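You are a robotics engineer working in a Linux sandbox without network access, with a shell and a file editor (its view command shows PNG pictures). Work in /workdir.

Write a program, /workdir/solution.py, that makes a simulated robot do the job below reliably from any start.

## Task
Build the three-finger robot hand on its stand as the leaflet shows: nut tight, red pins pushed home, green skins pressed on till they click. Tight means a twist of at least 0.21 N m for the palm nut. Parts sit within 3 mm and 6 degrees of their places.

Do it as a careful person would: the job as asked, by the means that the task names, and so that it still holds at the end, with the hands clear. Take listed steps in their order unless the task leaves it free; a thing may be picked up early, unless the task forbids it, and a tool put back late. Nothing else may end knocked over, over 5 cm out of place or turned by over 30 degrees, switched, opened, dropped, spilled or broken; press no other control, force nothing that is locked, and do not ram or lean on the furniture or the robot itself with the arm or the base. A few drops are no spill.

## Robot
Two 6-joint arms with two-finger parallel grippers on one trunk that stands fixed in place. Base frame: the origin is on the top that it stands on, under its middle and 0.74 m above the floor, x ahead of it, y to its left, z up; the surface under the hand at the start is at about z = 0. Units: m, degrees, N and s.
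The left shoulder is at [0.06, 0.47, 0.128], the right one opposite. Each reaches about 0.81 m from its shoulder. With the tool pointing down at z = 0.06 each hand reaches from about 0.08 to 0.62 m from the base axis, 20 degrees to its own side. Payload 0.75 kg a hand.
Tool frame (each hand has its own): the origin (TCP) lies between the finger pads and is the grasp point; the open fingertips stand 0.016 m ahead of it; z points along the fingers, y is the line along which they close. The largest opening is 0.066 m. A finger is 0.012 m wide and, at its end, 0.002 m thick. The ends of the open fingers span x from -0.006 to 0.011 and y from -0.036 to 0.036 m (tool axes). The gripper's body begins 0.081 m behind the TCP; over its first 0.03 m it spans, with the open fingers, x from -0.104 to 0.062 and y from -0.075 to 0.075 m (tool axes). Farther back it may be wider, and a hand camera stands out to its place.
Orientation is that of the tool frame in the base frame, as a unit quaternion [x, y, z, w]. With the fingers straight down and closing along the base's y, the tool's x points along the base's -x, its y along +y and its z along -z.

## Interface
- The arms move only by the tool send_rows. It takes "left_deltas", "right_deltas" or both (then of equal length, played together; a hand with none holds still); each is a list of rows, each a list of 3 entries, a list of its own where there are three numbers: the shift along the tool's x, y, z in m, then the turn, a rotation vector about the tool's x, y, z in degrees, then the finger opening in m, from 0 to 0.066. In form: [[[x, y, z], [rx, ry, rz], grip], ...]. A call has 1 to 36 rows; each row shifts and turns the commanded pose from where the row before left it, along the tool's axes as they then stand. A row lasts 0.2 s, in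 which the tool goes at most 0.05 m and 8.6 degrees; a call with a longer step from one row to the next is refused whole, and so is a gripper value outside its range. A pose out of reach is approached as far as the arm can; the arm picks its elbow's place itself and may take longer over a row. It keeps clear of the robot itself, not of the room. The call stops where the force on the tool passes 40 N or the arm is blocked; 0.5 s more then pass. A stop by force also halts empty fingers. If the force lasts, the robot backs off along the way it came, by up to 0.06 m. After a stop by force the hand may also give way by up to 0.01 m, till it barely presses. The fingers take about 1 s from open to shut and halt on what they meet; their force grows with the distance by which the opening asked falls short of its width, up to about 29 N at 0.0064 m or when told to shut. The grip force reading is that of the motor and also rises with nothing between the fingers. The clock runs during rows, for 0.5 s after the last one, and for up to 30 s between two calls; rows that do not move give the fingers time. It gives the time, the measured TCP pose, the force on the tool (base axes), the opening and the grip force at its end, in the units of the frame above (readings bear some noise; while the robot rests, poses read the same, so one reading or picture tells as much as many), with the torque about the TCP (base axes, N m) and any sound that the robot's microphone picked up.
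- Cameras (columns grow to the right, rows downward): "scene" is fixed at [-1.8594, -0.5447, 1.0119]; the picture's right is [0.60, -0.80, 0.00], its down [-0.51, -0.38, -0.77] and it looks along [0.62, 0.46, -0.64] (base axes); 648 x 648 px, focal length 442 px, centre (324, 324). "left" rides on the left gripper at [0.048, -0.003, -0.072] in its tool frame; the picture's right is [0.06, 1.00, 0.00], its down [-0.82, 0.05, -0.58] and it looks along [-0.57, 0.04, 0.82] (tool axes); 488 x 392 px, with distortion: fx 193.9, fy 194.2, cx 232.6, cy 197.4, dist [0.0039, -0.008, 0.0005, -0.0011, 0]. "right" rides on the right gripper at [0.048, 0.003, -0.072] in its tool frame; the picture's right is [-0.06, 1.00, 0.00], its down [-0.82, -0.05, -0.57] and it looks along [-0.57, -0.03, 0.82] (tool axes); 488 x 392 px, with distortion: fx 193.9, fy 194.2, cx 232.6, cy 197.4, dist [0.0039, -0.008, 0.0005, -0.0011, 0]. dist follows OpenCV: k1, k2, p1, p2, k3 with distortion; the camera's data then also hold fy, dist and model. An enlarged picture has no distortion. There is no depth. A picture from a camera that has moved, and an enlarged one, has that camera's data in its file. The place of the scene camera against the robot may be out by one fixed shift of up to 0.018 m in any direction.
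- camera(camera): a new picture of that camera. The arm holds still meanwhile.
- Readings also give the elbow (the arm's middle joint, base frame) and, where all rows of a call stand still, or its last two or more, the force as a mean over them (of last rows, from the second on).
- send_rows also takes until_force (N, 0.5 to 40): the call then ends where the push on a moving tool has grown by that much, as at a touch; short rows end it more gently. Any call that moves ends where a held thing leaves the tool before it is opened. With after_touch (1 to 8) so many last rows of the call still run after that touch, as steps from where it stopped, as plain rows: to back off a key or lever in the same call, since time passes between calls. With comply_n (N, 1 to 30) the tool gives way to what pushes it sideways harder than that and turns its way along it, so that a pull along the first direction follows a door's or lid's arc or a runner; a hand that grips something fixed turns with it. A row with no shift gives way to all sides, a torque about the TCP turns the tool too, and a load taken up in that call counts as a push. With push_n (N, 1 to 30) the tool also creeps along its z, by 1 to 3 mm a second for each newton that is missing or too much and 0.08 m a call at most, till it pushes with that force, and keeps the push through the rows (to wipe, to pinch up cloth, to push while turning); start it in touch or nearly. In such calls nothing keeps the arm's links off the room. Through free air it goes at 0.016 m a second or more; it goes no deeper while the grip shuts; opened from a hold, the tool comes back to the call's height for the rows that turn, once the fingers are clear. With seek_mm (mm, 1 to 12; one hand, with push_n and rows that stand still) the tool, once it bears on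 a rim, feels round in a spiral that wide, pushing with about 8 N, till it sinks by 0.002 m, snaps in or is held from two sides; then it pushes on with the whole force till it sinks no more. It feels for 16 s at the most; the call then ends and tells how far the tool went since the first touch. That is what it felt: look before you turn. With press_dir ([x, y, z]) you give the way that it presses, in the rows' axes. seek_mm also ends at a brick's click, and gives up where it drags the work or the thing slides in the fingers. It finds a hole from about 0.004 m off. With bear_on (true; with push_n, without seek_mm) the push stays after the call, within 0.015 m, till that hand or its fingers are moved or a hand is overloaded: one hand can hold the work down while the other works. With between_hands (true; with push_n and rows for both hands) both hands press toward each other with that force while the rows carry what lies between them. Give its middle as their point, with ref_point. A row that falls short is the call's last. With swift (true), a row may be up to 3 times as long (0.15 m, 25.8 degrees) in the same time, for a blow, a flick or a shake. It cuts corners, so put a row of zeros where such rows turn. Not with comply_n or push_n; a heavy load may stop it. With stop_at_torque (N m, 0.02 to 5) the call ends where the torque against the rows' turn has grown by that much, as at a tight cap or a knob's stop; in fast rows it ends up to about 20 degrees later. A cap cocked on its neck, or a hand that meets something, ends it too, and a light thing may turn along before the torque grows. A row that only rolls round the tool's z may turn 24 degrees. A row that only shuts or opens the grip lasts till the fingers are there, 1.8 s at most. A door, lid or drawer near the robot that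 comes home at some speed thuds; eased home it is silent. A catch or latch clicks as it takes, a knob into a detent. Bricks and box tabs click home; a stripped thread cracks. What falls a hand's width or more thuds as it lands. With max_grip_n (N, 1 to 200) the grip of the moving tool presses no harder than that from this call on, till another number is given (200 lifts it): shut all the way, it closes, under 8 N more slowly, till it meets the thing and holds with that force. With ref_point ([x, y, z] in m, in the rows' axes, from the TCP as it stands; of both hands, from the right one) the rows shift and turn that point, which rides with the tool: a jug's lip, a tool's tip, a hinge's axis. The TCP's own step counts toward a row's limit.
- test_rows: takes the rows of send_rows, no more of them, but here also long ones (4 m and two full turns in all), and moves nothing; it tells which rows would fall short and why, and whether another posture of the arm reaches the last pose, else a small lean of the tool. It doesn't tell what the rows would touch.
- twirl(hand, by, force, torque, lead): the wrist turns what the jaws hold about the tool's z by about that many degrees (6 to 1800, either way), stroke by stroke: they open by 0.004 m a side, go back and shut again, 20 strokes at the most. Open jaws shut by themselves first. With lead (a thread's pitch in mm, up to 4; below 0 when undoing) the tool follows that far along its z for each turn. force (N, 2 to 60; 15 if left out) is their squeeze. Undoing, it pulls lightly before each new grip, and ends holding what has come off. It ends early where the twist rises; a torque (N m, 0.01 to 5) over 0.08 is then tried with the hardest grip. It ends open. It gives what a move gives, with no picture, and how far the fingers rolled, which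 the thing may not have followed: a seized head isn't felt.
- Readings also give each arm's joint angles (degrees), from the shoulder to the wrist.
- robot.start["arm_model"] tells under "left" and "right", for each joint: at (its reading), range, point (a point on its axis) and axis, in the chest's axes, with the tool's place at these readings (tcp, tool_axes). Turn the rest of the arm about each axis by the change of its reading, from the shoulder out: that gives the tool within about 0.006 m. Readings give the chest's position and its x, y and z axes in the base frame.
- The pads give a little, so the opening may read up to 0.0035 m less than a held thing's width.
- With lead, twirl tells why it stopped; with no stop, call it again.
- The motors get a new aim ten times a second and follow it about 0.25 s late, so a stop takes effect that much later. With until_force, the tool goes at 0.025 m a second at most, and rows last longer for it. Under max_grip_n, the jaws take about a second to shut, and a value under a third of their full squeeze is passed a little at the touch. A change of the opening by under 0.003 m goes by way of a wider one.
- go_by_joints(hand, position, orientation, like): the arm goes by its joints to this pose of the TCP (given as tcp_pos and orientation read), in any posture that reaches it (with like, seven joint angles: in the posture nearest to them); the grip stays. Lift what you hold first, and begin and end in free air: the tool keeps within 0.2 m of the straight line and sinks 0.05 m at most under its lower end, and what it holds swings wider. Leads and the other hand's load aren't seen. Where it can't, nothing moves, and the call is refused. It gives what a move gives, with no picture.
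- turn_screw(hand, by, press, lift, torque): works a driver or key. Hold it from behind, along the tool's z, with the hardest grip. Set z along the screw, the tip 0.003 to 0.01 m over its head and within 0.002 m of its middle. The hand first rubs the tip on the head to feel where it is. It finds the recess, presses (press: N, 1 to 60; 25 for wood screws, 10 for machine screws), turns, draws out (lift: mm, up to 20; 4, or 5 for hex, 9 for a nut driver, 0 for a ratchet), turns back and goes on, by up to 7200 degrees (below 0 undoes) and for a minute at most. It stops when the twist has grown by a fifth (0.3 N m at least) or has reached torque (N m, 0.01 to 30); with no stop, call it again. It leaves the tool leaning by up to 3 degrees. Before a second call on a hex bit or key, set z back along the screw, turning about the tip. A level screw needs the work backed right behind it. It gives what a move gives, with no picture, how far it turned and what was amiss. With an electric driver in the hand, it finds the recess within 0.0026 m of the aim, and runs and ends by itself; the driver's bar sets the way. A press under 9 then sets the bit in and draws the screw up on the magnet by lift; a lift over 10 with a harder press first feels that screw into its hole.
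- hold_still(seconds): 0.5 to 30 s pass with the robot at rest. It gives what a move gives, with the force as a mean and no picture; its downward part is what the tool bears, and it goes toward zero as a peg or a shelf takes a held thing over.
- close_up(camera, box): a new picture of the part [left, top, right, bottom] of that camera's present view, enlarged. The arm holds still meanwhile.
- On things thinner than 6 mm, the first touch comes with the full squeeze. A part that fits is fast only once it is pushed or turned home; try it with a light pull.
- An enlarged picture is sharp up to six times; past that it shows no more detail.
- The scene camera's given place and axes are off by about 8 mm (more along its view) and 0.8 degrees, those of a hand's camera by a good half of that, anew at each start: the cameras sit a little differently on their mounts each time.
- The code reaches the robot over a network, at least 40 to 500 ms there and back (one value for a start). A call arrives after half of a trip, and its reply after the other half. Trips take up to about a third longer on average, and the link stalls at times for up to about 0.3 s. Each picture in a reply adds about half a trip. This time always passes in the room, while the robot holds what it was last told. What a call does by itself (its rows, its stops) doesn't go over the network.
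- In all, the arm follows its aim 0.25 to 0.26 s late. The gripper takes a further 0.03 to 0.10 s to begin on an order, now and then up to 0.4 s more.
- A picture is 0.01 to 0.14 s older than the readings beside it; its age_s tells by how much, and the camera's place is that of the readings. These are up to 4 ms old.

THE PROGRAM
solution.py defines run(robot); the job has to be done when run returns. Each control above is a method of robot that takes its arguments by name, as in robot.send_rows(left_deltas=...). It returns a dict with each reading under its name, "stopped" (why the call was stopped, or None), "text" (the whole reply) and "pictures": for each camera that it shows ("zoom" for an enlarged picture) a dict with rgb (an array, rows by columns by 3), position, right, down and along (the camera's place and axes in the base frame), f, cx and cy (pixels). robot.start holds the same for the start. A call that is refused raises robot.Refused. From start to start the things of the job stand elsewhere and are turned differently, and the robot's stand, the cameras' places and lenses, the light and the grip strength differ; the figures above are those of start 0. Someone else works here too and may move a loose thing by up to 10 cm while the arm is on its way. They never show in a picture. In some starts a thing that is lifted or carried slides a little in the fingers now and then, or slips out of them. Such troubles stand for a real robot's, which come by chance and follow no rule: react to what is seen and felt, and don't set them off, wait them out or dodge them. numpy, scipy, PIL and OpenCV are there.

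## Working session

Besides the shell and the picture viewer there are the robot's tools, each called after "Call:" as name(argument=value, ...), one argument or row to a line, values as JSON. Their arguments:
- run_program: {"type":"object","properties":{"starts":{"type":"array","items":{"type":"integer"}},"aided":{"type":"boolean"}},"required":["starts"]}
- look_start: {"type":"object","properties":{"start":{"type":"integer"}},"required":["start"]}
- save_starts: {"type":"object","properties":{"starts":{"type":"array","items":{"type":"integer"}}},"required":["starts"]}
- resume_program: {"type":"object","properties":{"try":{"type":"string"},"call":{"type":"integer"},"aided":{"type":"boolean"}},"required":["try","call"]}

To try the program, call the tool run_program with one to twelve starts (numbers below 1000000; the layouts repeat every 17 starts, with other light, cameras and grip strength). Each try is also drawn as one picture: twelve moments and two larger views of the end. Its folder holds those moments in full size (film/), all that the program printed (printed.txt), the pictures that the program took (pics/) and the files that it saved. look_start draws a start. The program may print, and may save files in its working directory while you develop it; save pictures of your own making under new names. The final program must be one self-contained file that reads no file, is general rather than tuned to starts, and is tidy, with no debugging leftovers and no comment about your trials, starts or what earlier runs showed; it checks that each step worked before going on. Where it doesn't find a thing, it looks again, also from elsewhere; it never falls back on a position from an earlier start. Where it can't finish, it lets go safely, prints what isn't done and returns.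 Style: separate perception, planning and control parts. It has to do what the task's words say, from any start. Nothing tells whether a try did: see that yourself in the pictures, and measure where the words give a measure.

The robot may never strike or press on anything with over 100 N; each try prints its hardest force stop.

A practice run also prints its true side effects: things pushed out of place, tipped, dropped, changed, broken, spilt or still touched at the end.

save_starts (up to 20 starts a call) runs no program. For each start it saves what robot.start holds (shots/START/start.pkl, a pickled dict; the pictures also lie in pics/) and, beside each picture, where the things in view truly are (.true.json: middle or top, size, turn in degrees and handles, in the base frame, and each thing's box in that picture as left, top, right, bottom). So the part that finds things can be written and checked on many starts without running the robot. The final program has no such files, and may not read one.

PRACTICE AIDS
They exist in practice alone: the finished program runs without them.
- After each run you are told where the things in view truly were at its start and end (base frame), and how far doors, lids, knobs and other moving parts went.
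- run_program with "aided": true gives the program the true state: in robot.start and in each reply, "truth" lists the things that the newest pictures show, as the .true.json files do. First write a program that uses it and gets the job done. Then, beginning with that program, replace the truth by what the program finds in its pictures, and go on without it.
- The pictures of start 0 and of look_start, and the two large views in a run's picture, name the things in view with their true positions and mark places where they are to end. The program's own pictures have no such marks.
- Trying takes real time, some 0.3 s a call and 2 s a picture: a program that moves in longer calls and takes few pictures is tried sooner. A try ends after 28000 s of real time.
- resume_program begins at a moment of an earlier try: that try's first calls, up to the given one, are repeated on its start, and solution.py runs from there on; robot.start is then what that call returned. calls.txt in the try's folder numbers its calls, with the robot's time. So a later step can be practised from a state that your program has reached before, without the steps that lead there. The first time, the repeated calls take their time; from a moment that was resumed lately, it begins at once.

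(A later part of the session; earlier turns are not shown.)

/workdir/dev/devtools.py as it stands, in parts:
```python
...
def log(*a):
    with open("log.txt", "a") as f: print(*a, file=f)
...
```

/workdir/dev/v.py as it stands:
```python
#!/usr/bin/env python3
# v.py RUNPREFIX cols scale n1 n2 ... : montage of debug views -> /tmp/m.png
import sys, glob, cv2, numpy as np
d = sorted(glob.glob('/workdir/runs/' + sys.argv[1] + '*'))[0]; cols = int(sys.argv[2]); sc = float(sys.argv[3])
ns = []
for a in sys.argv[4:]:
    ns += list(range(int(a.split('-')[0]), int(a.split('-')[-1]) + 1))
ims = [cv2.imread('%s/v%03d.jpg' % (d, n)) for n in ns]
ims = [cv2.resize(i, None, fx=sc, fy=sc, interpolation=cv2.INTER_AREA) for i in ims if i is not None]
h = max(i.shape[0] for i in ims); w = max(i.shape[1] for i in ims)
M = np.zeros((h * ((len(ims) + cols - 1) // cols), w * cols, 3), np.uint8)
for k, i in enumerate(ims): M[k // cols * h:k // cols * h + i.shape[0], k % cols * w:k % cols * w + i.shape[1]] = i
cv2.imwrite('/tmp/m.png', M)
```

Call:
run_program(
  starts=[7,8,9,10,11,13,14,16],
  aided=true,
)

```text
start 7: the program ran to its end; ended at 570 s after 251 calls; force stops 1, the hardest at 40 N; side effects: rh cover is still touched; picture: runs/023_start7/film.png
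truly, at the start (base frame, m): palm stand middle [0.208, -0.026, 0.042], turned -118.0 degrees; palm cover middle [0.11, 0.258, 0.019], turned -86.0 degrees; knuckle middle [0.008, 0.279, 0.028], turned -86.0 degrees; finger link middle [0.195, -0.199, 0.042], turned -87.0 degrees; hinge pin middle [0.138, -0.202, 0.014], turned -87.0 degrees; knuckle middle [0.013, 0.213, 0.028], turned -86.0 degrees; finger link middle [0.198, -0.261, 0.042], turned -87.0 degrees; hinge pin middle [0.141, -0.264, 0.014], turned -87.0 degrees; knuckle middle [0.017, 0.147, 0.028], turned -86.0 degrees; finger link middle [0.201, -0.323, 0.042], turned -87.0 degrees; hinge pin middle [0.144, -0.326, 0.014], turned -87.0 degrees; backdrop cloth middle [0.324, 0.408, 0.02], its own corners [[0.223, 0.483, 0.005], [0.269, 0.387, 0.001], [0.374, 0.317, 0.001], [0.364, 0.528, 0.001]], 28% lying open; finger kit board middle [0.118, -0.265, 0.015], turned -87.0 degrees; robot hand leaflet middle [0.447, 0.052, 0.133], turned -90.0 degrees
truly, at the end (base frame, m): palm stand middle [0.207, -0.022, 0.042], turned -117.0 degrees; palm cover middle [0.211, 0.324, 0.246], turned 164.0 degrees; knuckle middle [0.241, -0.039, 0.061], turned -28.0 degrees; finger link middle [0.195, -0.199, 0.042], turned -87.0 degrees; hinge pin middle [0.138, -0.202, 0.014], turned -87.0 degrees; knuckle middle [0.206, 0.016, 0.061], turned -88.0 degrees; finger link middle [0.198, -0.261, 0.042], turned -87.0 degrees; hinge pin middle [0.141, -0.264, 0.014], turned -87.0 degrees; knuckle middle [0.175, -0.042, 0.061], turned -148.0 degrees; finger link middle [0.201, -0.323, 0.042], turned -87.0 degrees; hinge pin middle [0.144, -0.326, 0.014], turned -87.0 degrees; backdrop cloth middle [0.324, 0.408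, 0.02], its own corners [[0.223, 0.483, 0.005], [0.269, 0.387, 0.001], [0.374, 0.317, 0.001], [0.364, 0.528, 0.001]], 28% lying open; knuckle kit board middle [0.074, 0.217, 0.008], turned -86.0 degrees; finger kit board middle [0.118, -0.265, 0.015], turned -87.0 degrees; robot hand leaflet middle [0.447, 0.052, 0.133], turned -90.0 degrees
cover: it sticks short of its seat
cover: it sticks short of its seat
cover: the stand had to be found anew
cover: the stand had to be found anew
cover: it was not seated
cover: it sticks short of its seat
cover: it was not seated
cover: the stand had to be found anew
cover: it was not seated
Giving up (it was not seated). Not done: cover, nut, link, link, link, pin, pin, pin, core, core, core, skin, skin, skin
left hand: a move was stopped: stopped in row 13 (left hand): the force on the tool passed its limit at 40 N (the readings are from after the stop); the commanded pose is now the measured one

start 8: the program ran to its end; ended at 716 s after 346 calls; force stops 0; side effects: none; picture: runs/023_start8/film.png
truly, at the start (base frame, m): palm stand middle [0.167, -0.01, 0.042], turned -83.0 degrees; palm cover middle [0.127, 0.263, 0.019], turned -89.0 degrees; knuckle middle [0.026, 0.289, 0.028], turned -89.0 degrees; finger link middle [0.191, -0.215, 0.042], turned -94.0 degrees; knuckle middle [0.027, 0.223, 0.028], turned -89.0 degrees; finger link middle [0.187, -0.277, 0.042], turned -94.0 degrees; knuckle middle [0.028, 0.157, 0.028], turned -89.0 degrees; finger link middle [0.183, -0.339, 0.042], turned -94.0 degrees; palm nut middle [0.145, 0.157, 0.014], turned -89.0 degrees; fingertip skin middle [0.031, -0.267, 0.02], turned -94.0 degrees; backdrop cloth middle [0.324, 0.408, 0.02],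 its own corners [[0.223, 0.483, 0.005], [0.269, 0.387, 0.001], [0.374, 0.317, 0.001], [0.364, 0.528, 0.001]], 28% lying open; finger kit board middle [0.107, -0.272, 0.015], turned -94.0 degrees
truly, at the end (base frame, m): palm stand middle [0.167, -0.01, 0.042], turned -84.0 degrees; palm cover middle [0.166, -0.009, 0.062], turned -84.0 degrees; knuckle middle [0.204, -0.005, 0.061], turned 6.0 degrees; finger link middle [0.204, -0.005, 0.094], turned -174.0 degrees; hinge pin middle [0.131, -0.206, 0.017], turned -90.0 degrees; sensor core middle [0.079, -0.208, 0.026], turned -94.0 degrees; knuckle middle [0.144, 0.021, 0.061], turned -54.0 degrees; finger link middle [0.144, 0.021, 0.094], turned -54.0 degrees; hinge pin middle [0.13, -0.274, 0.014], turned -94.0 degrees; sensor core middle [0.075, -0.27, 0.026], turned -94.0 degrees; knuckle middle [0.151, -0.044, 0.061], turned -114.0 degrees; finger link middle [0.151, -0.044, 0.094], turned -113.0 degrees; hinge pin middle [0.126, -0.336, 0.014], turned -94.0 degrees; sensor core middle [0.071, -0.332, 0.026], turned -94.0 degrees; palm nut middle [0.167, -0.01, 0.08], turned -106.0 degrees; fingertip skin middle [0.035, -0.206, 0.02], turned -94.0 degrees
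cover: it sticks short of its seat
pin: the way is out of the arm's reach
pin: the way is out of the arm's reach
pin: the way is out of the arm's reach
pin: the way is out of the arm's reach
pin: the way is out of the arm's reach
pin: the way is out of the arm's reach
pin: the way is out of the arm's reach
pin: the way is out of the arm's reach
pin: the way is out of the arm's reach
Giving up (the way is out of the arm's reach). Not done: pin, pin, pin, core, core, core, skin, skin, skin

start 9: the program ran to its end; ended at 561 s after 241 calls; force stops 3, the hardest at 49 N; side effects: rh cover is still touched; picture: runs/023_start9/film.png
truly, at the start (base frame, m): palm stand middle [0.172, -0.01, 0.042], turned -111.0 degrees; palm cover middle [0.119, 0.259, 0.019], turned -94.0 degrees; knuckle middle [0.021, 0.294, 0.028], turned -94.0 degrees; finger link middle [0.213, -0.212, 0.042], turned -90.0 degrees; knuckle middle [0.016, 0.229, 0.028], turned -94.0 degrees; finger link middle [0.213, -0.274, 0.042], turned -90.0 degrees; knuckle middle [0.011, 0.163, 0.028], turned -94.0 degrees; finger link middle [0.213, -0.336, 0.042], turned -90.0 degrees; palm nut middle [0.128, 0.152, 0.014], turned -94.0 degrees; fingertip skin middle [0.057, -0.335, 0.02], turned -90.0 degrees; backdrop cloth middle [0.324, 0.408, 0.02], its own corners [[0.223, 0.483, 0.005], [0.269, 0.387, 0.001], [0.374, 0.317, 0.001], [0.364, 0.528, 0.001]], 28% lying open; finger kit board middle [0.133, -0.273, 0.015], turned -90.0 degrees
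truly, at the end (base frame, m): palm stand middle [0.172, -0.01, 0.042], turned -112.0 degrees; palm cover middle [0.216, 0.327, 0.247], turned 166.0 degrees; knuckle middle [0.207, -0.024, 0.061], turned -22.0 degrees; finger link middle [0.213, -0.212, 0.042], turned -90.0 degrees; knuckle middle [0.167, 0.028, 0.061], turned -83.0 degrees; finger link middle [0.213, -0.274, 0.042], turned -90.0 degrees; knuckle middle [0.143, -0.033, 0.061], turned -142.0 degrees; finger link middle [0.213, -0.336, 0.042], turned -90.0 degrees; fingertip skin middle [0.057, -0.335, 0.02], turned -90.0 degrees; backdrop cloth middle [0.324, 0.408, 0.02], its own corners [[0.223, 0.483, 0.005], [0.269, 0.387, 0.001], [0.374, 0.317, 0.001], [0.364, 0.528, 0.001]], 28% lying open; knuckle kit board middle [0.079, 0.223, 0.008], turned -94.0 degrees; finger kit board middle [0.133, -0.273, 0.015], turned -90.0 degrees; robot hand leaflet middle [0.438, 0.005, 0.133], turned -103.0 degrees
cover: it was not seated
cover: the stand had to be found anew
cover: it was not seated
cover: it sticks short of its seat
cover: it was not seated
cover: the stand had to be found anew
cover: it was not seated
cover: a move was stopped: stopped in row 10 (left hand): the force on the tool passed its limit at 44 N (the readings are from after the stop); the commanded pose is now the measured one
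cover: a move was stopped: stopped in row 10 (left hand): the force on the tool passed its limit at 49 N (the readings are from after the stop); the commanded pose is now the measured one
Giving up (a move was stopped: stopped in row 10 (left hand): the force on the tool passed its limit at 49 N (the readings are from after the stop); the commanded pose is now the measured one). Not done: cover, nut, link, link, link, pin, pin, pin, core, core, core, skin, skin, skin
left hand: a move was stopped: stopped in row 12 (left hand): the force on the tool passed its limit at 43 N (the readings are from after the stop); the commanded pose is now the measured one

start 10: the program ran to its end; ended at 692 s after 350 calls; force stops 0; side effects: none; picture: runs/023_start10/film.png
truly, at the start (base frame, m): palm stand middle [0.177, -0.067, 0.042], turned -85.0 degrees; palm cover middle [0.138, 0.248, 0.019], turned -95.0 degrees; knuckle middle [0.041, 0.285, 0.028], turned -95.0 degrees; finger link middle [0.219, -0.199, 0.042], turned -86.0 degrees; knuckle middle [0.035, 0.219, 0.028], turned -95.0 degrees; finger link middle [0.223, -0.261, 0.042], turned -86.0 degrees; knuckle middle [0.029, 0.154, 0.028], turned -95.0 degrees; finger link middle [0.227, -0.323, 0.042], turned -86.0 degrees; backdrop cloth middle [0.324, 0.408, 0.02], its own corners [[0.223, 0.483, 0.005], [0.269, 0.387, 0.001], [0.374, 0.317, 0.001], [0.364, 0.528, 0.001]], 28% lying open; finger kit board middle [0.143, -0.266, 0.015], turned -86.0 degrees; robot hand leaflet middle [0.449, 0.095, 0.133], turned -93.0 degrees
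truly, at the end (base frame, m): palm stand middle [0.177, -0.066, 0.042], turned -85.0 degrees; palm cover middle [0.177, -0.066, 0.062], turned 154.0 degrees; knuckle middle [0.215, -0.063, 0.061], turned -175.0 degrees; finger link middle [0.219, -0.199, 0.042], turned -86.0 degrees; knuckle middle [0.155, -0.034, 0.061], turned -55.0 degrees; finger link middle [0.223, -0.261, 0.042], turned -86.0 degrees; knuckle middle [0.16, -0.1, 0.061], turned -115.0 degrees; finger link middle [0.227, -0.323, 0.042], turned -86.0 degrees; palm nut middle [0.191, -0.094, 0.069], turned 63.0 degrees; backdrop cloth middle [0.324, 0.408, 0.02], its own corners [[0.223, 0.483, 0.005], [0.269, 0.387, 0.001], [0.374, 0.317, 0.001], [0.364, 0.528, 0.001]], 28% lying open; knuckle kit board middle [0.096, 0.214, 0.008], turned -95.0 degrees; robot hand leaflet middle [0.449, 0.095, 0.133], turned -93.0 degrees; finger kit board middle [0.143, -0.266, 0.015], turned -86.0 degrees
cover: it does not go in
cover: a move fell short
cover: it does not go in
cover: a move fell short
nut: it is not on the stud
nut: it was not home
nut: it was not home
nut: it was not home
nut: it was not home
nut: it was not home
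nut: it was not home
nut: it was not home
nut: it was not home
Giving up (it was not home). Not done: nut, link, link, link, pin, pin, pin, core, core, core, skin, skin, skin

start 11: the program ran to its end; ended at 599 s after 236 calls; force stops 0; side effects: none; picture: runs/023_start11/film.png
truly, at the start (base frame, m): palm stand middle [0.148, -0.042, 0.042], turned -63.0 degrees; palm cover middle [0.135, 0.244, 0.019], turned -100.0 degrees; knuckle middle [0.041, 0.289, 0.028], turned -100.0 degrees; finger link middle [0.207, -0.206, 0.042], turned -92.0 degrees; knuckle middle [0.03, 0.223, 0.028], turned -100.0 degrees; finger link middle [0.205, -0.268, 0.042], turned -92.0 degrees; knuckle middle [0.019, 0.158, 0.028], turned -100.0 degrees; finger link middle [0.203, -0.33, 0.042], turned -92.0 degrees; backdrop cloth middle [0.324, 0.408, 0.02], its own corners [[0.223, 0.483, 0.005], [0.269, 0.387, 0.001], [0.374, 0.317, 0.001], [0.364, 0.528, 0.001]], 28% lying open; finger kit board middle [0.125, -0.265, 0.015], turned -92.0 degrees; knuckle kit board middle [0.091, 0.213, 0.008], turned -100.0 degrees
truly, at the end (base frame, m): palm stand middle [0.148, -0.042, 0.042], turned -63.0 degrees; palm cover middle [0.131, 0.247, 0.026], turned 142.0 degrees; knuckle middle [0.182, -0.025, 0.061], turned 27.0 degrees; finger link middle [0.207, -0.206, 0.042], turned -92.0 degrees; knuckle middle [0.116, -0.021, 0.061], turned -33.0 degrees; finger link middle [0.205, -0.268, 0.042], turned -92.0 degrees; sensor core middle [0.093, -0.264, 0.026], turned -92.0 degrees; knuckle middle [0.151, -0.081, 0.06], turned -93.0 degrees; finger link middle [0.203, -0.33, 0.042], turned -92.0 degrees; sensor core middle [0.091, -0.326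, 0.026], turned -92.0 degrees; fingertip skin middle [0.051, -0.2, 0.02], turned -92.0 degrees; fingertip skin middle [0.049, -0.262, 0.02], turned -92.0 degrees; fingertip skin middle [0.047, -0.324, 0.02], turned -92.0 degrees; backdrop cloth middle [0.324, 0.408, 0.02], its own corners [[0.223, 0.483, 0.005], [0.269, 0.387, 0.001], [0.374, 0.317, 0.001], [0.364, 0.528, 0.001]], 28% lying open; knuckle kit board middle [0.091, 0.213, 0.008], turned -100.0 degrees; robot hand leaflet middle [0.439, 0.027, 0.133], turned -94.0 degrees
cover: it sticks short of its seat
cover: a move fell short
cover: it does not go in
cover: it does not go in
cover: it does not go in
cover: the stand had to be found anew
cover: it was not seated
cover: it sticks short of its seat
cover: it sticks short of its seat
Giving up (it sticks short of its seat). Not done: cover, nut, link, link, link, pin, pin, pin, core, core, core, skin, skin, skin

start 13: the program ran to its end; ended at 460 s after 234 calls; force stops 0; side effects: none; picture: runs/023_start13/film.png
truly, at the start (base frame, m): palm stand middle [0.156, -0.022, 0.042], turned -122.0 degrees; palm cover middle [0.131, 0.256, 0.019], turned -91.0 degrees; knuckle middle [0.032, 0.286, 0.028], turned -91.0 degrees; finger link middle [0.171, -0.206, 0.042], turned -89.0 degrees; knuckle middle [0.03, 0.22, 0.028], turned -91.0 degrees; finger link middle [0.172, -0.268, 0.042], turned -89.0 degrees; knuckle middle [0.029, 0.154, 0.028], turned -91.0 degrees; finger link middle [0.172, -0.33, 0.042], turned -89.0 degrees; palm nut middle [0.146, 0.15, 0.014], turned -91.0 degrees; fingertip skin middle [0.015, -0.208, 0.02], turned -89.0 degrees; fingertip skin middle [0.016, -0.27, 0.02], turned -89.0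 degrees; fingertip skin middle [0.016, -0.332, 0.02], turned -89.0 degrees; backdrop cloth middle [0.324, 0.408, 0.02], its own corners [[0.223, 0.483, 0.005], [0.269, 0.387, 0.001], [0.374, 0.317, 0.001], [0.364, 0.528, 0.001]], 28% lying open; robot hand leaflet middle [0.448, -0.097, 0.133], turned -101.0 degrees; finger kit board middle [0.092, -0.269, 0.015], turned -89.0 degrees
truly, at the end (base frame, m): palm stand middle [0.154, -0.016, 0.042], turned -123.0 degrees; palm cover middle [0.132, 0.256, 0.019], turned -98.0 degrees; knuckle middle [0.185, -0.037, 0.061], turned -34.0 degrees; finger link middle [0.171, -0.206, 0.042], turned -89.0 degrees; knuckle middle [0.156, 0.021, 0.061], turned -93.0 degrees; finger link middle [0.172, -0.268, 0.042], turned -89.0 degrees; knuckle middle [0.119, -0.034, 0.061], turned -153.0 degrees; finger link middle [0.172, -0.33, 0.042], turned -89.0 degrees; hinge pin middle [0.115, -0.331, 0.014], turned -89.0 degrees; sensor core middle [0.06, -0.331, 0.026], turned -89.0 degrees; palm nut middle [0.146, 0.15, 0.014], turned -91.0 degrees; fingertip skin middle [0.015, -0.208, 0.02], turned -89.0 degrees; fingertip skin middle [0.016, -0.27, 0.02], turned -89.0 degrees; fingertip skin middle [0.016, -0.332, 0.02], turned -89.0 degrees; backdrop cloth middle [0.324, 0.408, 0.02], its own corners [[0.223, 0.483, 0.005], [0.269, 0.387, 0.001], [0.374, 0.317, 0.001], [0.364, 0.528, 0.001]], 28% lying open; knuckle kit board middle [0.092, 0.219, 0.008], turned -91.0 degrees
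knuckle: it does not go in
knuckle: a move fell short
cover: it sticks short of its seat
cover: it does not go in
cover: a move fell short
cover: it was not seated
cover: it was not seated
cover: it sticks short of its seat
cover: it is not to be seen in the fingers
cover: it is not to be seen in the fingers
cover: it is not to be seen in the fingers
Giving up (it is not to be seen in the fingers). Not done: cover, nut, link, link, link, pin, pin, pin, core, core, core, skin, skin, skin

start 14: the program ran to its end; ended at 1283 s after 573 calls; force stops 0; side effects: none; picture: runs/023_start14/film.png
truly, at the start (base frame, m): palm stand middle [0.142, -0.037, 0.042], turned -90.0 degrees; palm cover middle [0.161, 0.265, 0.019], turned -91.0 degrees; knuckle middle [0.062, 0.296, 0.028], turned -91.0 degrees; finger link middle [0.199, -0.209, 0.042], turned -87.0 degrees; knuckle middle [0.06, 0.23, 0.028], turned -91.0 degrees; finger link middle [0.203, -0.271, 0.042], turned -87.0 degrees; knuckle middle [0.059, 0.164, 0.028], turned -91.0 degrees; finger link middle [0.206, -0.333, 0.042], turned -87.0 degrees; backdrop cloth middle [0.324, 0.408, 0.02], its own corners [[0.223, 0.483, 0.005], [0.269, 0.387, 0.001], [0.374, 0.317, 0.001], [0.364, 0.528, 0.001]], 28% lying open; finger kit board middle [0.123, -0.275, 0.015], turned -87.0 degrees; robot hand leaflet middle [0.469, -0.088, 0.133], turned -104.0 degrees
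truly, at the end (base frame, m): palm stand middle [0.143, -0.037, 0.042], turned -90.0 degrees; palm cover middle [0.142, -0.037, 0.062], turned 29.0 degrees; knuckle middle [0.181, -0.038, 0.061], turned 180.0 degrees; finger link middle [0.181, -0.038, 0.094], turned 0.0 degrees; hinge pin middle [0.181, -0.032, 0.07], turned 179.0 degrees; sensor core middle [0.181, -0.038, 0.136], turned -90.0 degrees; knuckle middle [0.124, -0.004, 0.061], turned -60.0 degrees; finger link middle [0.124, -0.005, 0.094], turned -60.0 degrees; hinge pin middle [0.119, -0.007, 0.07], turned -61.0 degrees; knuckle middle [0.123, -0.07, 0.061], turned -120.0 degrees; finger link middle [0.123, -0.07, 0.094], turned -121.0 degrees; hinge pin middle [0.128, -0.072, 0.07], turned 61.0 degrees; sensor core middle [0.123, -0.071, 0.136], turned -150.0 degrees; palm nut middle [0.143, -0.037, 0.08], turned -111.0 degrees; fingertip skin middle [0.123, -0.071, 0.151], turned 180.0 degrees; backdrop cloth middle [0.324, 0.408, 0.02], its own corners [[0.223, 0.483, 0.005], [0.269, 0.387, 0.001], [0.374, 0.317, 0.001], [0.364, 0.528, 0.001]], 28% lying open
core: it was not home
The hand is built.

start 16: the program ran to its end; ended at 572 s after 300 calls; force stops 0; side effects: none; picture: runs/023_start16/film.png
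truly, at the start (base frame, m): palm stand middle [0.195, -0.025, 0.042], turned -69.0 degrees; palm cover middle [0.186, 0.241, 0.019], turned -92.0 degrees; knuckle middle [0.087, 0.272, 0.028], turned -92.0 degrees; finger link middle [0.194, -0.212, 0.042], turned -89.0 degrees; knuckle middle [0.085, 0.206, 0.028], turned -92.0 degrees; finger link middle [0.195, -0.274, 0.042], turned -89.0 degrees; knuckle middle [0.082, 0.14, 0.028], turned -92.0 degrees; finger link middle [0.196, -0.336, 0.042], turned -89.0 degrees; backdrop cloth middle [0.324, 0.408, 0.02], its own corners [[0.223, 0.483, 0.005], [0.269, 0.387, 0.001], [0.374, 0.317, 0.001], [0.364, 0.528, 0.001]], 28% lying open; finger kit board middle [0.115, -0.276, 0.015], turned -89.0 degrees; knuckle kit board middle [0.147, 0.204, 0.008], turned -92.0 degrees
truly, at the end (base frame, m): palm stand middle [0.197, -0.026, 0.042], turned -70.0 degrees; palm cover middle [0.197, -0.026, 0.062], turned -70.0 degrees; knuckle middle [0.233, -0.013, 0.061], turned 20.0 degrees; finger link middle [0.194, -0.212, 0.042], turned -89.0 degrees; knuckle middle [0.168, -0.002, 0.061], turned -40.0 degrees; finger link middle [0.195, -0.274, 0.042], turned -89.0 degrees; knuckle middle [0.19, -0.064, 0.061], turned -100.0 degrees; finger link middle [0.196, -0.336, 0.042], turned -89.0 degrees; palm nut middle [0.23, -0.047, 0.069], turned -23.0 degrees; backdrop cloth middle [0.324, 0.408, 0.02], its own corners [[0.223, 0.483, 0.005], [0.269, 0.387, 0.001], [0.374, 0.317, 0.001], [0.364, 0.528, 0.001]], 28% lying open; knuckle kit board middle [0.147, 0.204, 0.008], turned -92.0 degrees; finger kit board middle [0.115, -0.276, 0.015], turned -89.0 degrees
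nut: it is not on the stud
nut: it was not home
nut: it was not home
nut: it was not home
nut: it was not home
nut: it was not home
nut: it was not home
nut: it was not home
nut: it was not home
Giving up (it was not home). Not done: nut, link, link, link, pin, pin, pin, core, core, core, skin, skin, skin
```

```bash
cd /workdir; cat > dev/lg.sh <<'E'
#!/bin/bash
# lg.sh RUN_start 'from regex' nlines [all]
f=$(ls -d /workdir/runs/$1)/log.txt
if [ -n "$4" ]; then c="cat"; else c="grep -v ^....t[0-9]"; fi
$c $f | awk -v r="$2" '$0 ~ r {on=1} on' | sed 's/  */ /g; s/\[ /[/g' | cut -c1-${W:-170} | head -$3
E
chmod +x dev/lg.sh; for s in 7 8 9 10 11 13 14 16; do echo == $s; dev/lg.sh 023_start$s "PART cover" 22 | grep -v "sight\|learn\|PART" | head -9; done
```

```text
== 7
HOLD True [9.74 0. 28.46 -173.73 -0.15 46.23] gap 29.0 33.3 lean 30 base 66 [49.93 -1.72 138.77 31.67 65.12 -141.38]
AIMED [0.03 -0.21 36.3 -0.14 0.01 0.05] lean 30 room 4.5 strain 0.0 stand [224.55 -19.86] -26.0
 EXTRA 104 {'the left tool went since the first touch': [0.0009, -0.0021, -0.0064], 'stopped in row 3 (left hand)': 'it sank and bears again, or is held from two sides; t
SEEK stopped in row 3 (left hand): it sank and bears again, or is held from two sides; the commanded pose is now the measured one
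ENTER [-3.77 -1.1 24.59 -1.07 1.94 0.07]
TROUBLE in press it sticks short of its seat
TROUBLE in fit it sticks short of its seat
AIMED [0.07 0.67 35.59 0. 0.05 -0.24] lean 29 room 4.4 strain 0.0 stand [223.14 -16.84] -25.9
 EXTRA 122 {'the left tool went since the first touch': [0.0003, 0.0041, -0.003]}
== 8
HOLD True [-1.65 0. 29.37 -0.13 159.98 -0.4 ] gap 29.3 29.5 lean 20 base 64 [57.16 -5.02 139.31 18.03 55.85 46.86]
AIMED [-0.43 -0.15 35.76 0.1 0.08 -0.02] lean 20 room 4.0 strain 0.0 stand [156.1 -12.73] 6.0
 EXTRA 100 {'the left tool went since the first touch': [0.0025, 0.001, -0.0084], 'stopped in row 3 (left hand)': 'it sank and bears again, or is held from two sides; the
SEEK stopped in row 3 (left hand): it sank and bears again, or is held from two sides; the commanded pose is now the measured one
ENTER [2.05 -1.64 22.59 -2.17 0.68 2.47]
TROUBLE in press it sticks short of its seat
TROUBLE in fit it sticks short of its seat
AIMED [-0.43 0.2 38.02 0.12 -0.07 -0.02] lean 16 room 3.1 strain 0.0 stand [156.41 -12.3 ] 6.1
 EXTRA 119 {'the left tool went since the first touch': [0.0019, -0.0004, -0.0074], 'stopped in row 3 (left hand)': 'it sank and bears again, or is held from two sides; t
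== 9
HOLD True [9.88 0. 27.51 76.42 -132.15 -20.35] gap 28.3 27.3 lean 30 base 82 [89.26 4.7 130.23 -14.25 71.34 154.47]
AIMED [0.05 0.06 36.11 0.22 -0.01 0.03] lean 30 room 4.3 strain 0.0 stand [180.37 -5.11] -21.1
ENTER [0.52 -0.92 27.27 0.29 0.11 -0.09]
PRESS [0.08 -1.08 -0.2 -0.29 0.26 -0.23] []
INSPECT [-0.13 0.31 -4.26 0.17 0.34 -0.33]
HOLD True [9.98 -0. 27.57 -76.35 -132.18 20.57] gap 28.3 27.0 lean 30 base 314 [74.35 13.38 107.21 10.4 29.14 -13.23]
TROUBLE in finish it was not seated
== 10
HOLD True [9.81 0. 27. 76. -132.33 -20.58] gap 28.1 33.0 lean 31 base 97 [88.22 7.47 127.83 -22.54 70.58 153.93]
AIMED [-0.1 0.63 37.61 0.17 -0.13 0.11] lean 31 room 2.3 strain 0.0 stand [167.53 -70.16] 4.3
 EXTRA 102 {'the left tool went since the first touch': [0.0009, 0.0014, -0.0004]}
SEEK None
TROUBLE in enter it does not go in
TROUBLE in fit it does not go in
TROUBLE in aim a move fell short
TROUBLE in fit a move fell short
== 11
HOLD True [9.86 0. 27.76 76.58 -132.21 -20.19] gap 28.1 27.2 lean 30 base 93 [87.94 6.12 128.78 -17.56 69.62 151.33]
AIMED [0.16 -0.34 35.43 -0.03 -0.16 0.16] lean 30 room 4.1 strain 0.0 stand [155.53 -36.75] 28.3
 EXTRA 105 {'the left tool went since the first touch': [0.0015, 0.0015, -0.0008]}
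SEEK None
ENTER [0.17 2.07 30.45 0.1 -1.12 -4.61]
TROUBLE in press it sticks short of its seat
TROUBLE in fit it sticks short of its seat
TROUBLE in aim a move fell short
TROUBLE in fit a move fell short
== 13
HOLD True [9.87 0. 27.95 76.18 -132.13 -20.64] gap 27.8 33.0 lean 30 base 88 [86.72 5.81 128.87 -15.1 71.23 153.08]
AIMED [0.04 -0.47 35.85 -0.13 -0.14 0.09] lean 30 room 4.0 strain 0.0 stand [160.09 -18.97] -31.7
 EXTRA 120 {'the left tool went since the first touch': [0.0002, 0.0018, -0.0015]}
SEEK None
ENTER [0.08 0.21 29.95 1.78 -0.87 2.75]
TROUBLE in press it sticks short of its seat
TROUBLE in fit it sticks short of its seat
AIMED [0.2 0.16 35.01 0.17 -0.23 0.6 ] lean 38 room 3.5 strain 0.0 stand [159.6 -17.73] -32.0
== 14
HOLD True [-2.67 0. 28.83 0.37 160.01 -0.46] gap 29.1 32.6 lean 20 base 77 [49.57 -1.08 134.74 15.85 60.73 36.82]
AIMED [0.57 0.01 35.53 -0.27 0.02 -0.1 ] lean 20 room 3.7 strain 0.0 stand [138.92 -37.5 ] 0.7
 EXTRA 110 {'the left tool went since the first touch': [0.0008, 0.0001, -0.0034], 'stopped in row 3 (left hand)': 'it sank and bears again, or is held from two sides; th
SEEK stopped in row 3 (left hand): it sank and bears again, or is held from two sides; the commanded pose is now the measured one
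ENTER [-2.43 0.36 27.7 0.35 2.64 -1. ]
PRESS [0.48 -0.65 -1.52 -0.3 -0.38 0.33] []
INSPECT [-0.45 0.4 -1.38 0.94 0.82 -0.37]
CHECKPOINT 03 117
== 16
HOLD True [-2.31 0. 28.57 0.07 159.95 -0.29] gap 29.3 19.8 lean 20 base 107 [48.97 4.07 128.02 18.4 60.81 35.25]
AIMED [-0.64 0.23 35.32 0.11 0.02 -0.19] lean 19 room 3.9 strain 0.0 stand [194.15 -23.23] 21.4
 EXTRA 107 {'the left tool went since the first touch': [0.0019, 0.004, -0.0075], 'stopped in row 3 (left hand)': 'it sank and bears again, or is held from two sides; the
SEEK stopped in row 3 (left hand): it sank and bears again, or is held from two sides; the commanded pose is now the measured one
ENTER [2.5 1.48 24.14 -2.15 0.95 0.76]
PRESS [-0.6 0.35 -3.23 0.43 0.04 0.23] []
INSPECT [-0.18 0.36 0.04 0.18 0.7 -0.53]
CHECKPOINT 03 114
HOLD True [-0.21 0. 22.11 127.37 -127.14 0.08] gap 29.3 19.9 lean 0 base 195 [68.14 11.82 115.01 0.81 50.95 64.82]
```

```bash
cd /workdir && dev/lg.sh 023_start11 "PART cover" 60 all | cut -c1-190 | grep -v EXTRA
```

```text
PART cover 3 kit t196 call 84
 t208 l rows 40 at [133.26 246.31 81.37] lead [-0. 0.32 0.04 0.27 0.35 -0.05] F [0.4 -2. -1.7] gap 40.7 
 sight v029 x2.2 score 0.86 n 447 off [2.33 -2.63 0.11 -0.22 -0.3 -0.35]
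 t212 l rows 12 at [134.56 245.21 36.01] lead [0.05 0.19 -0.04 0.05 0.04 -0.12] F [0.4 -2.2 -0.4] gap 40.7 
 t214 l rows 1 at [134.36 245.11 36.11] lead [0.01 0.09 0. 0. -0.02 -0.08] F [0.4 -0.9 0. ] gap 28.1 
HOLD True [9.86 0. 27.76 76.58 -132.21 -20.19] gap 28.1 27.2 lean 30 base 93 [87.94 6.12 128.78 -17.56 69.62 151.33]
 t217 l rows 10 at [133.89 244.81 65.97] lead [-0.03 -0.05 0.06 -0.11 -0. -0.17] F [-0.2 -3.2 -0.4] gap 28.1 
 t219 l rows 8 at [132.71 244.08 91.32] lead [-0.05 0. 0.18 -0.32 -0.07 -0.21] F [-0.6 -2.9 -0.1] gap 28.1 
PART cover 3 held t219 call 91
 sight v030 x1.8 score 0.84 n 434 off [-0.09 0.08 0.33 -0.07 -0.02 -0.02]
 t227 l rows 31 at [149.25 -32.07 121.31] lead [-0.03 -0.21 -0.56 -0.08 0.08 -0.15] F [-0.9 1.7 -1.9] gap 28.1 
 sight v031 x1.9 score 0.79 n 164 off [1.14 -0.37 0.28 -0.05 0.16 0.09]
 sight v032 x1.8 score 0.85 n 434 off [-0.06 -0.12 0.03 -0.05 -0.11 -0.33]
 t230 l rows 4 at [151.12 -33.64 119.4 ] lead [-0.07 -0.26 0.19 0.01 -0.39 0.14] F [0.8 4.6 -4.3] gap 28.1 
 sight v033 x2.0 score 0.82 n 159 off [-0.35 0.34 0.07 0.12 0.15 -0.07]
 t233 l rows 4 at [150.28 -35.16 115.61] lead [-0.06 -0.04 0.24 -0.18 -0. 0.07] F [-0.2 0.7 -1.4] gap 28.1 
 t235 l rows 4 at [150.37 -34.78 114.41] lead [-0.06 -0.09 0.07 -0.11 0.12 0.12] F [-0.6 -0.9 -1.1] gap 28.1 
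 t236 l rows 4 at [150.87 -34.57 114.52] lead [-0.01 -0.08 0.09 -0.11 0.06 -0.07] F [-0.4 0. -0.5] gap 28.1 
 t238 l rows 4 at [150.86 -34.87 114.72] lead [-0.02 -0.04 0.02 -0.02 0.23 0.46] F [-0.8 -3.4 -0.2] gap 28.1 
 t240 l rows 4 at [150.76 -34.86 114.71] lead [-0.01 -0.06 0.08 -0.12 0.16 -0.08] F [-0.4 0.1 -2.2] gap 28.1 
 t242 l rows 4 at [150.95 -34.09 114.24] lead [-0.05 -0.01 -0.11 0.09 0.15 -0.37] F [-0.8 5.7 -3.2] gap 28.1 
AIMED [0.16 -0.34 35.43 -0.03 -0.16 0.16] lean 30 room 4.1 strain 0.0 stand [155.53 -36.75] 28.3
 t244 l rows 8 at [152.08 -34.98 110.19] lead [-0.03 1.14 1. 0.1 -0.78 0.26] F [-2.1 0.4 11.7] gap 27.7 
 t261 l rows 3 at [153.56 -33.33 109.19] lead [0.89 3.03 -2.31 -0.65 3.91 4.54] F [-11.7 1.8 17.9] gap 27.4 {'push_n': 10, 'seek_mm': 3, 'press_dir': [0.504859055414666, 
SEEK None
ENTER [0.17 2.07 30.45 0.1 -1.12 -4.61]
 t265 l rows 14 at [155.8 -36.4 105.41] lead [1.23 5.15 -2.63 -0.54 4.16 5.39] F [-11.1 22.7 21.7] gap 27.4 
 t268 l rows 9 at [156.16 -35.23 105.34] lead [1.34 3.52 -2.37 -0.19 5.19 4.16] F [-5.9 2.5 9.9] gap 27.4 
 t270 l rows 7 at [156.23 -35.07 105.16] lead [1.3 4.27 -2.05 0.22 5.8 4.27] F [-6.6 0. 14.2] gap 27.4 
 t273 l rows 8 at [156.33 -35.07 104.95] lead [1.33 4.73 -1.74 0.43 6.18 4.42] F [-5.3 -2.4 16. ] gap 27.4 
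TROUBLE in press it sticks short of its seat
 t276 l rows 13 at [168.34 -29.19 116.54] lead [2.58 1.33 -2.99 -0.65 4.11 3.84] F [-0.6 -1.3 0.4] gap 27.4 
TROUBLE in fit it sticks short of its seat
PART cover 3 held t276 call 110
 sight v034 x1.8 score 0.26 n 417 off [-2.39 0.1 2.25 1.12 1.68 -2.27]
 sight v035 x1.7 score 0.79 n 408 off [-2.34 -3.74 5. -0.44 1.62 -6.65]
 t282 l rows 14 at [171.52 -31.72 116.41] lead [2.56 1.33 -3.16 -0.59 4.47 4.03] F [-0.4 -1.7 -0.3] gap 27.4 
TROUBLE in aim a move fell short
TROUBLE in fit a move fell short
PART cover 3 held t282 call 113
 sight v036 x1.6 score 0.82 n 408 off [-0. -0.04 -0.01 0.05 -0. -0.12]
 t286 l rows 13 at [154.49 -35.38 122.37] lead [-0.08 0.12 -0.11 0.15 -0.08 -0.37] F [0.8 -2.3 -0.1] gap 27.4 
 sight v037 x1.9 score 0.81 n 132 off [0.44 -0.56 0.43 -0.46 -0.25 0.27]
 sight v038 x1.6 score 0.81 n 407 off [-0.01 0.01 -0.02 0. -0.02 0.04]
 t290 l rows 4 at [155.42 -35.22 115.35] lead [0.02 -0.13 0.06 0.18 -0.25 -0.19] F [0.1 1.2 -0.9] gap 27.0 
 sight v039 x1.9 score 0.85 n 120 off [0.17 -0.02 0.15 -0.13 0.05 0.2 ]
 t292 l rows 4 at [154.82 -36.2 110.08] lead [0. -0.04 0.03 0.1 0.16 -0.07] F [-0.2 -1.7 -0.2] gap 27.0 
 t294 l rows 4 at [154.53 -36.09 109.86] lead [0.02 -0.02 -0.01 -0.04 0.21 0.11] F [-0.4 -4.2 -0.4] gap 27.0 
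 t296 l rows 4 at [154.82 -35.82 109.61] lead [-0.05 -0.06 -0.06 0.27 0.12 -0.21] F [0.7 -0.1 -1.8] gap 27.0 
AIMED [0.33 0.21 35.56 0.18 -0.07 -0.02] lean 31 room 1.6 strain 0.0 stand [156.05 -36.59] 28.5
 t298 l rows 8 at [154.9 -36.57 104.96] lead [-0.17 1.25 0.59 0.56 -0.36 0.23] F [-2.2 -4.4 12.9] gap 27.4 
 t316 l rows 3 at [153.42 -36.31 104.62] lead [-0.63 2.65 -2.61 3.34 3.3 1.02] F [3.6 4.2 11.6] gap 27.4 {'push_n': 10, 'seek_mm': 3, 'press_dir': [0.5252838533349399, 0.
SEEK None
TROUBLE in enter it does not go in
 t319 l rows 10 at [140.58 -37.82 113.7 ] lead [-1.76 1.2 -3.06 2.1 3.75 0.45] F [-0.8 -2.9 -0.6] gap 27.0 
TROUBLE in fit it does not go in
PART cover 3 held t319 call 125
 sight v040 x1.6 score 0.83 n 394 off [-0.3 -1. 0.35 -4.31 1.17 -0.63]
```

```bash
cd /workdir && for s in 7 8 9 10 11 13 14 16; do echo == $s; dev/lg.sh 023_start$s "PART knuckle" 300 | awk '/PART cover/{exit} {print}' | grep "INSPECT\|SEEK\|ENTER" | cut -c1-50 | tr '\n' ' ' | sed 's/stopped in row 3 (left hand): //g'; echo; done; python3 dev/v.py 023_start11 3 0.8 30 31 33 35 39 29
```

```text
== 7
ENTER [0.1 -1.5 5.57 -0.35 -0.19 -0.09] INSPECT [-0.49 -0.01 1.26 -0.11 0.31 0.13] SEEK it sank and bea ENTER [0.3 -0.32 0.43 1.03 -1.12 -0.08] INSPECT [0.33 0.55 0.44 -0.05 -0.08 0.04] ENTER [-0.58 0.23 4.15 -0.05 -0. 0.17] INSPECT [-0.34 -1.15 0.37 -1.65 0.23 0.05] 
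== 8
ENTER [-0.11 0.16 2.69 0.19 -0.03 -0.13] INSPECT [-0.61 0.11 0.76 -0.44 0.14 -0.2 ] ENTER [0.14 -0.15 4.64 -0.06 -0.27 -0.03] INSPECT [0.37 0.1 0.92 0.11 0.06 0.05] ENTER [-0.07 0.03 5.42 0.02 -0.17 -0.22] INSPECT [-0.08 -1.06 0.34 -1.24 0.47 0. ] 
== 9
ENTER [-0.07 -0.58 2.15 0.04 -0.07 -0.06] INSPECT [-0.14 -1.1 0.86 -1.05 -0.04 0.06] ENTER [-0.02 0.16 3.85 -0.02 -0.03 -0.05] INSPECT [-0.28 0.19 0.76 0.15 -0.11 0. ] ENTER [0.36 -0.02 4.06 -0.02 0.1 0.01] INSPECT [0.36 -0.42 0.68 0.34 -0.02 0.13] 
== 10
ENTER [-0.41 -0.1 4.13 0.13 0.01 0.1 ] INSPECT [0.04 1.19 0.32 1.07 0.17 0.03] ENTER [-0.35 0.38 3.25 0.1 -0.17 -0.07] INSPECT [0.37 0.21 1.46 0.04 -0.18 -0.16] ENTER [-0.01 -0.22 3.07 -0.11 0.15 -0.09] INSPECT [0.41 -0.09 -0.26 0.05 -0.15 0.36] 
== 11
ENTER [-0.57 -0.94 3.8 -0.09 0.16 -0.03] INSPECT [0.08 -0.15 0.46 -0.53 -0.91 -0.17] SEEK it sank and bea ENTER [1.08 -1.4 0.2 -1.01 -0.76 -0.05] INSPECT [0.25 0.96 0.5 1.52 -0.03 -0.05] ENTER [-0.22 -0.39 2.83 0.04 0.27 0.07] INSPECT [0.18 -0.4 0.11 -0.26 -0.49 -0.08] 
== 13
SEEK None ENTER [-0.43 0.17 1.48 0.06 0.11 0.28] INSPECT [0.13 -1.02 0.69 -1.13 0.08 0.13] ENTER [-0.37 -0.02 2.79 -0.08 -0.32 -0.23] INSPECT [-0.44 0.05 0.83 -0. -0.07 0.07] SEEK it sank and bea ENTER [0.17 0.65 0.46 0.83 -0.36 -0.02] INSPECT [-0.16 -1.16 0.58 -0.98 -0.05 0.19] 
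== 14
ENTER [-0.41 0.01 4.38 0.27 0.12 0.21] INSPECT [0.03 1.14 0.58 0.99 0.09 -0.16] ENTER [0.43 -0.41 4.84 -0.05 -0.08 -0.1 ] INSPECT [-0.37 0.61 0.9 -0.04 0.09 -0.14] SEEK it sank and bea ENTER [0.34 0.39 0.75 2.08 -1.12 -0.13] INSPECT [0.43 -2.03 1.08 -1.43 -0.3 -0.37] 
== 16
ENTER [-0.12 -0.43 3.63 0.1 -0. -0.07] INSPECT [0.54 -0.43 0.53 -0.61 -0.46 -0.15] ENTER [0.3 -0.58 3.01 -0. 0.06 -0.14] INSPECT [-0.18 0.55 0.82 0.02 -0.03 0.01] SEEK it sank and bea ENTER [1.81 -0.76 -0.83 0.49 -1.67 0.05] INSPECT [0.17 -0.43 0.03 0.51 -0.7 -0.27] 
```

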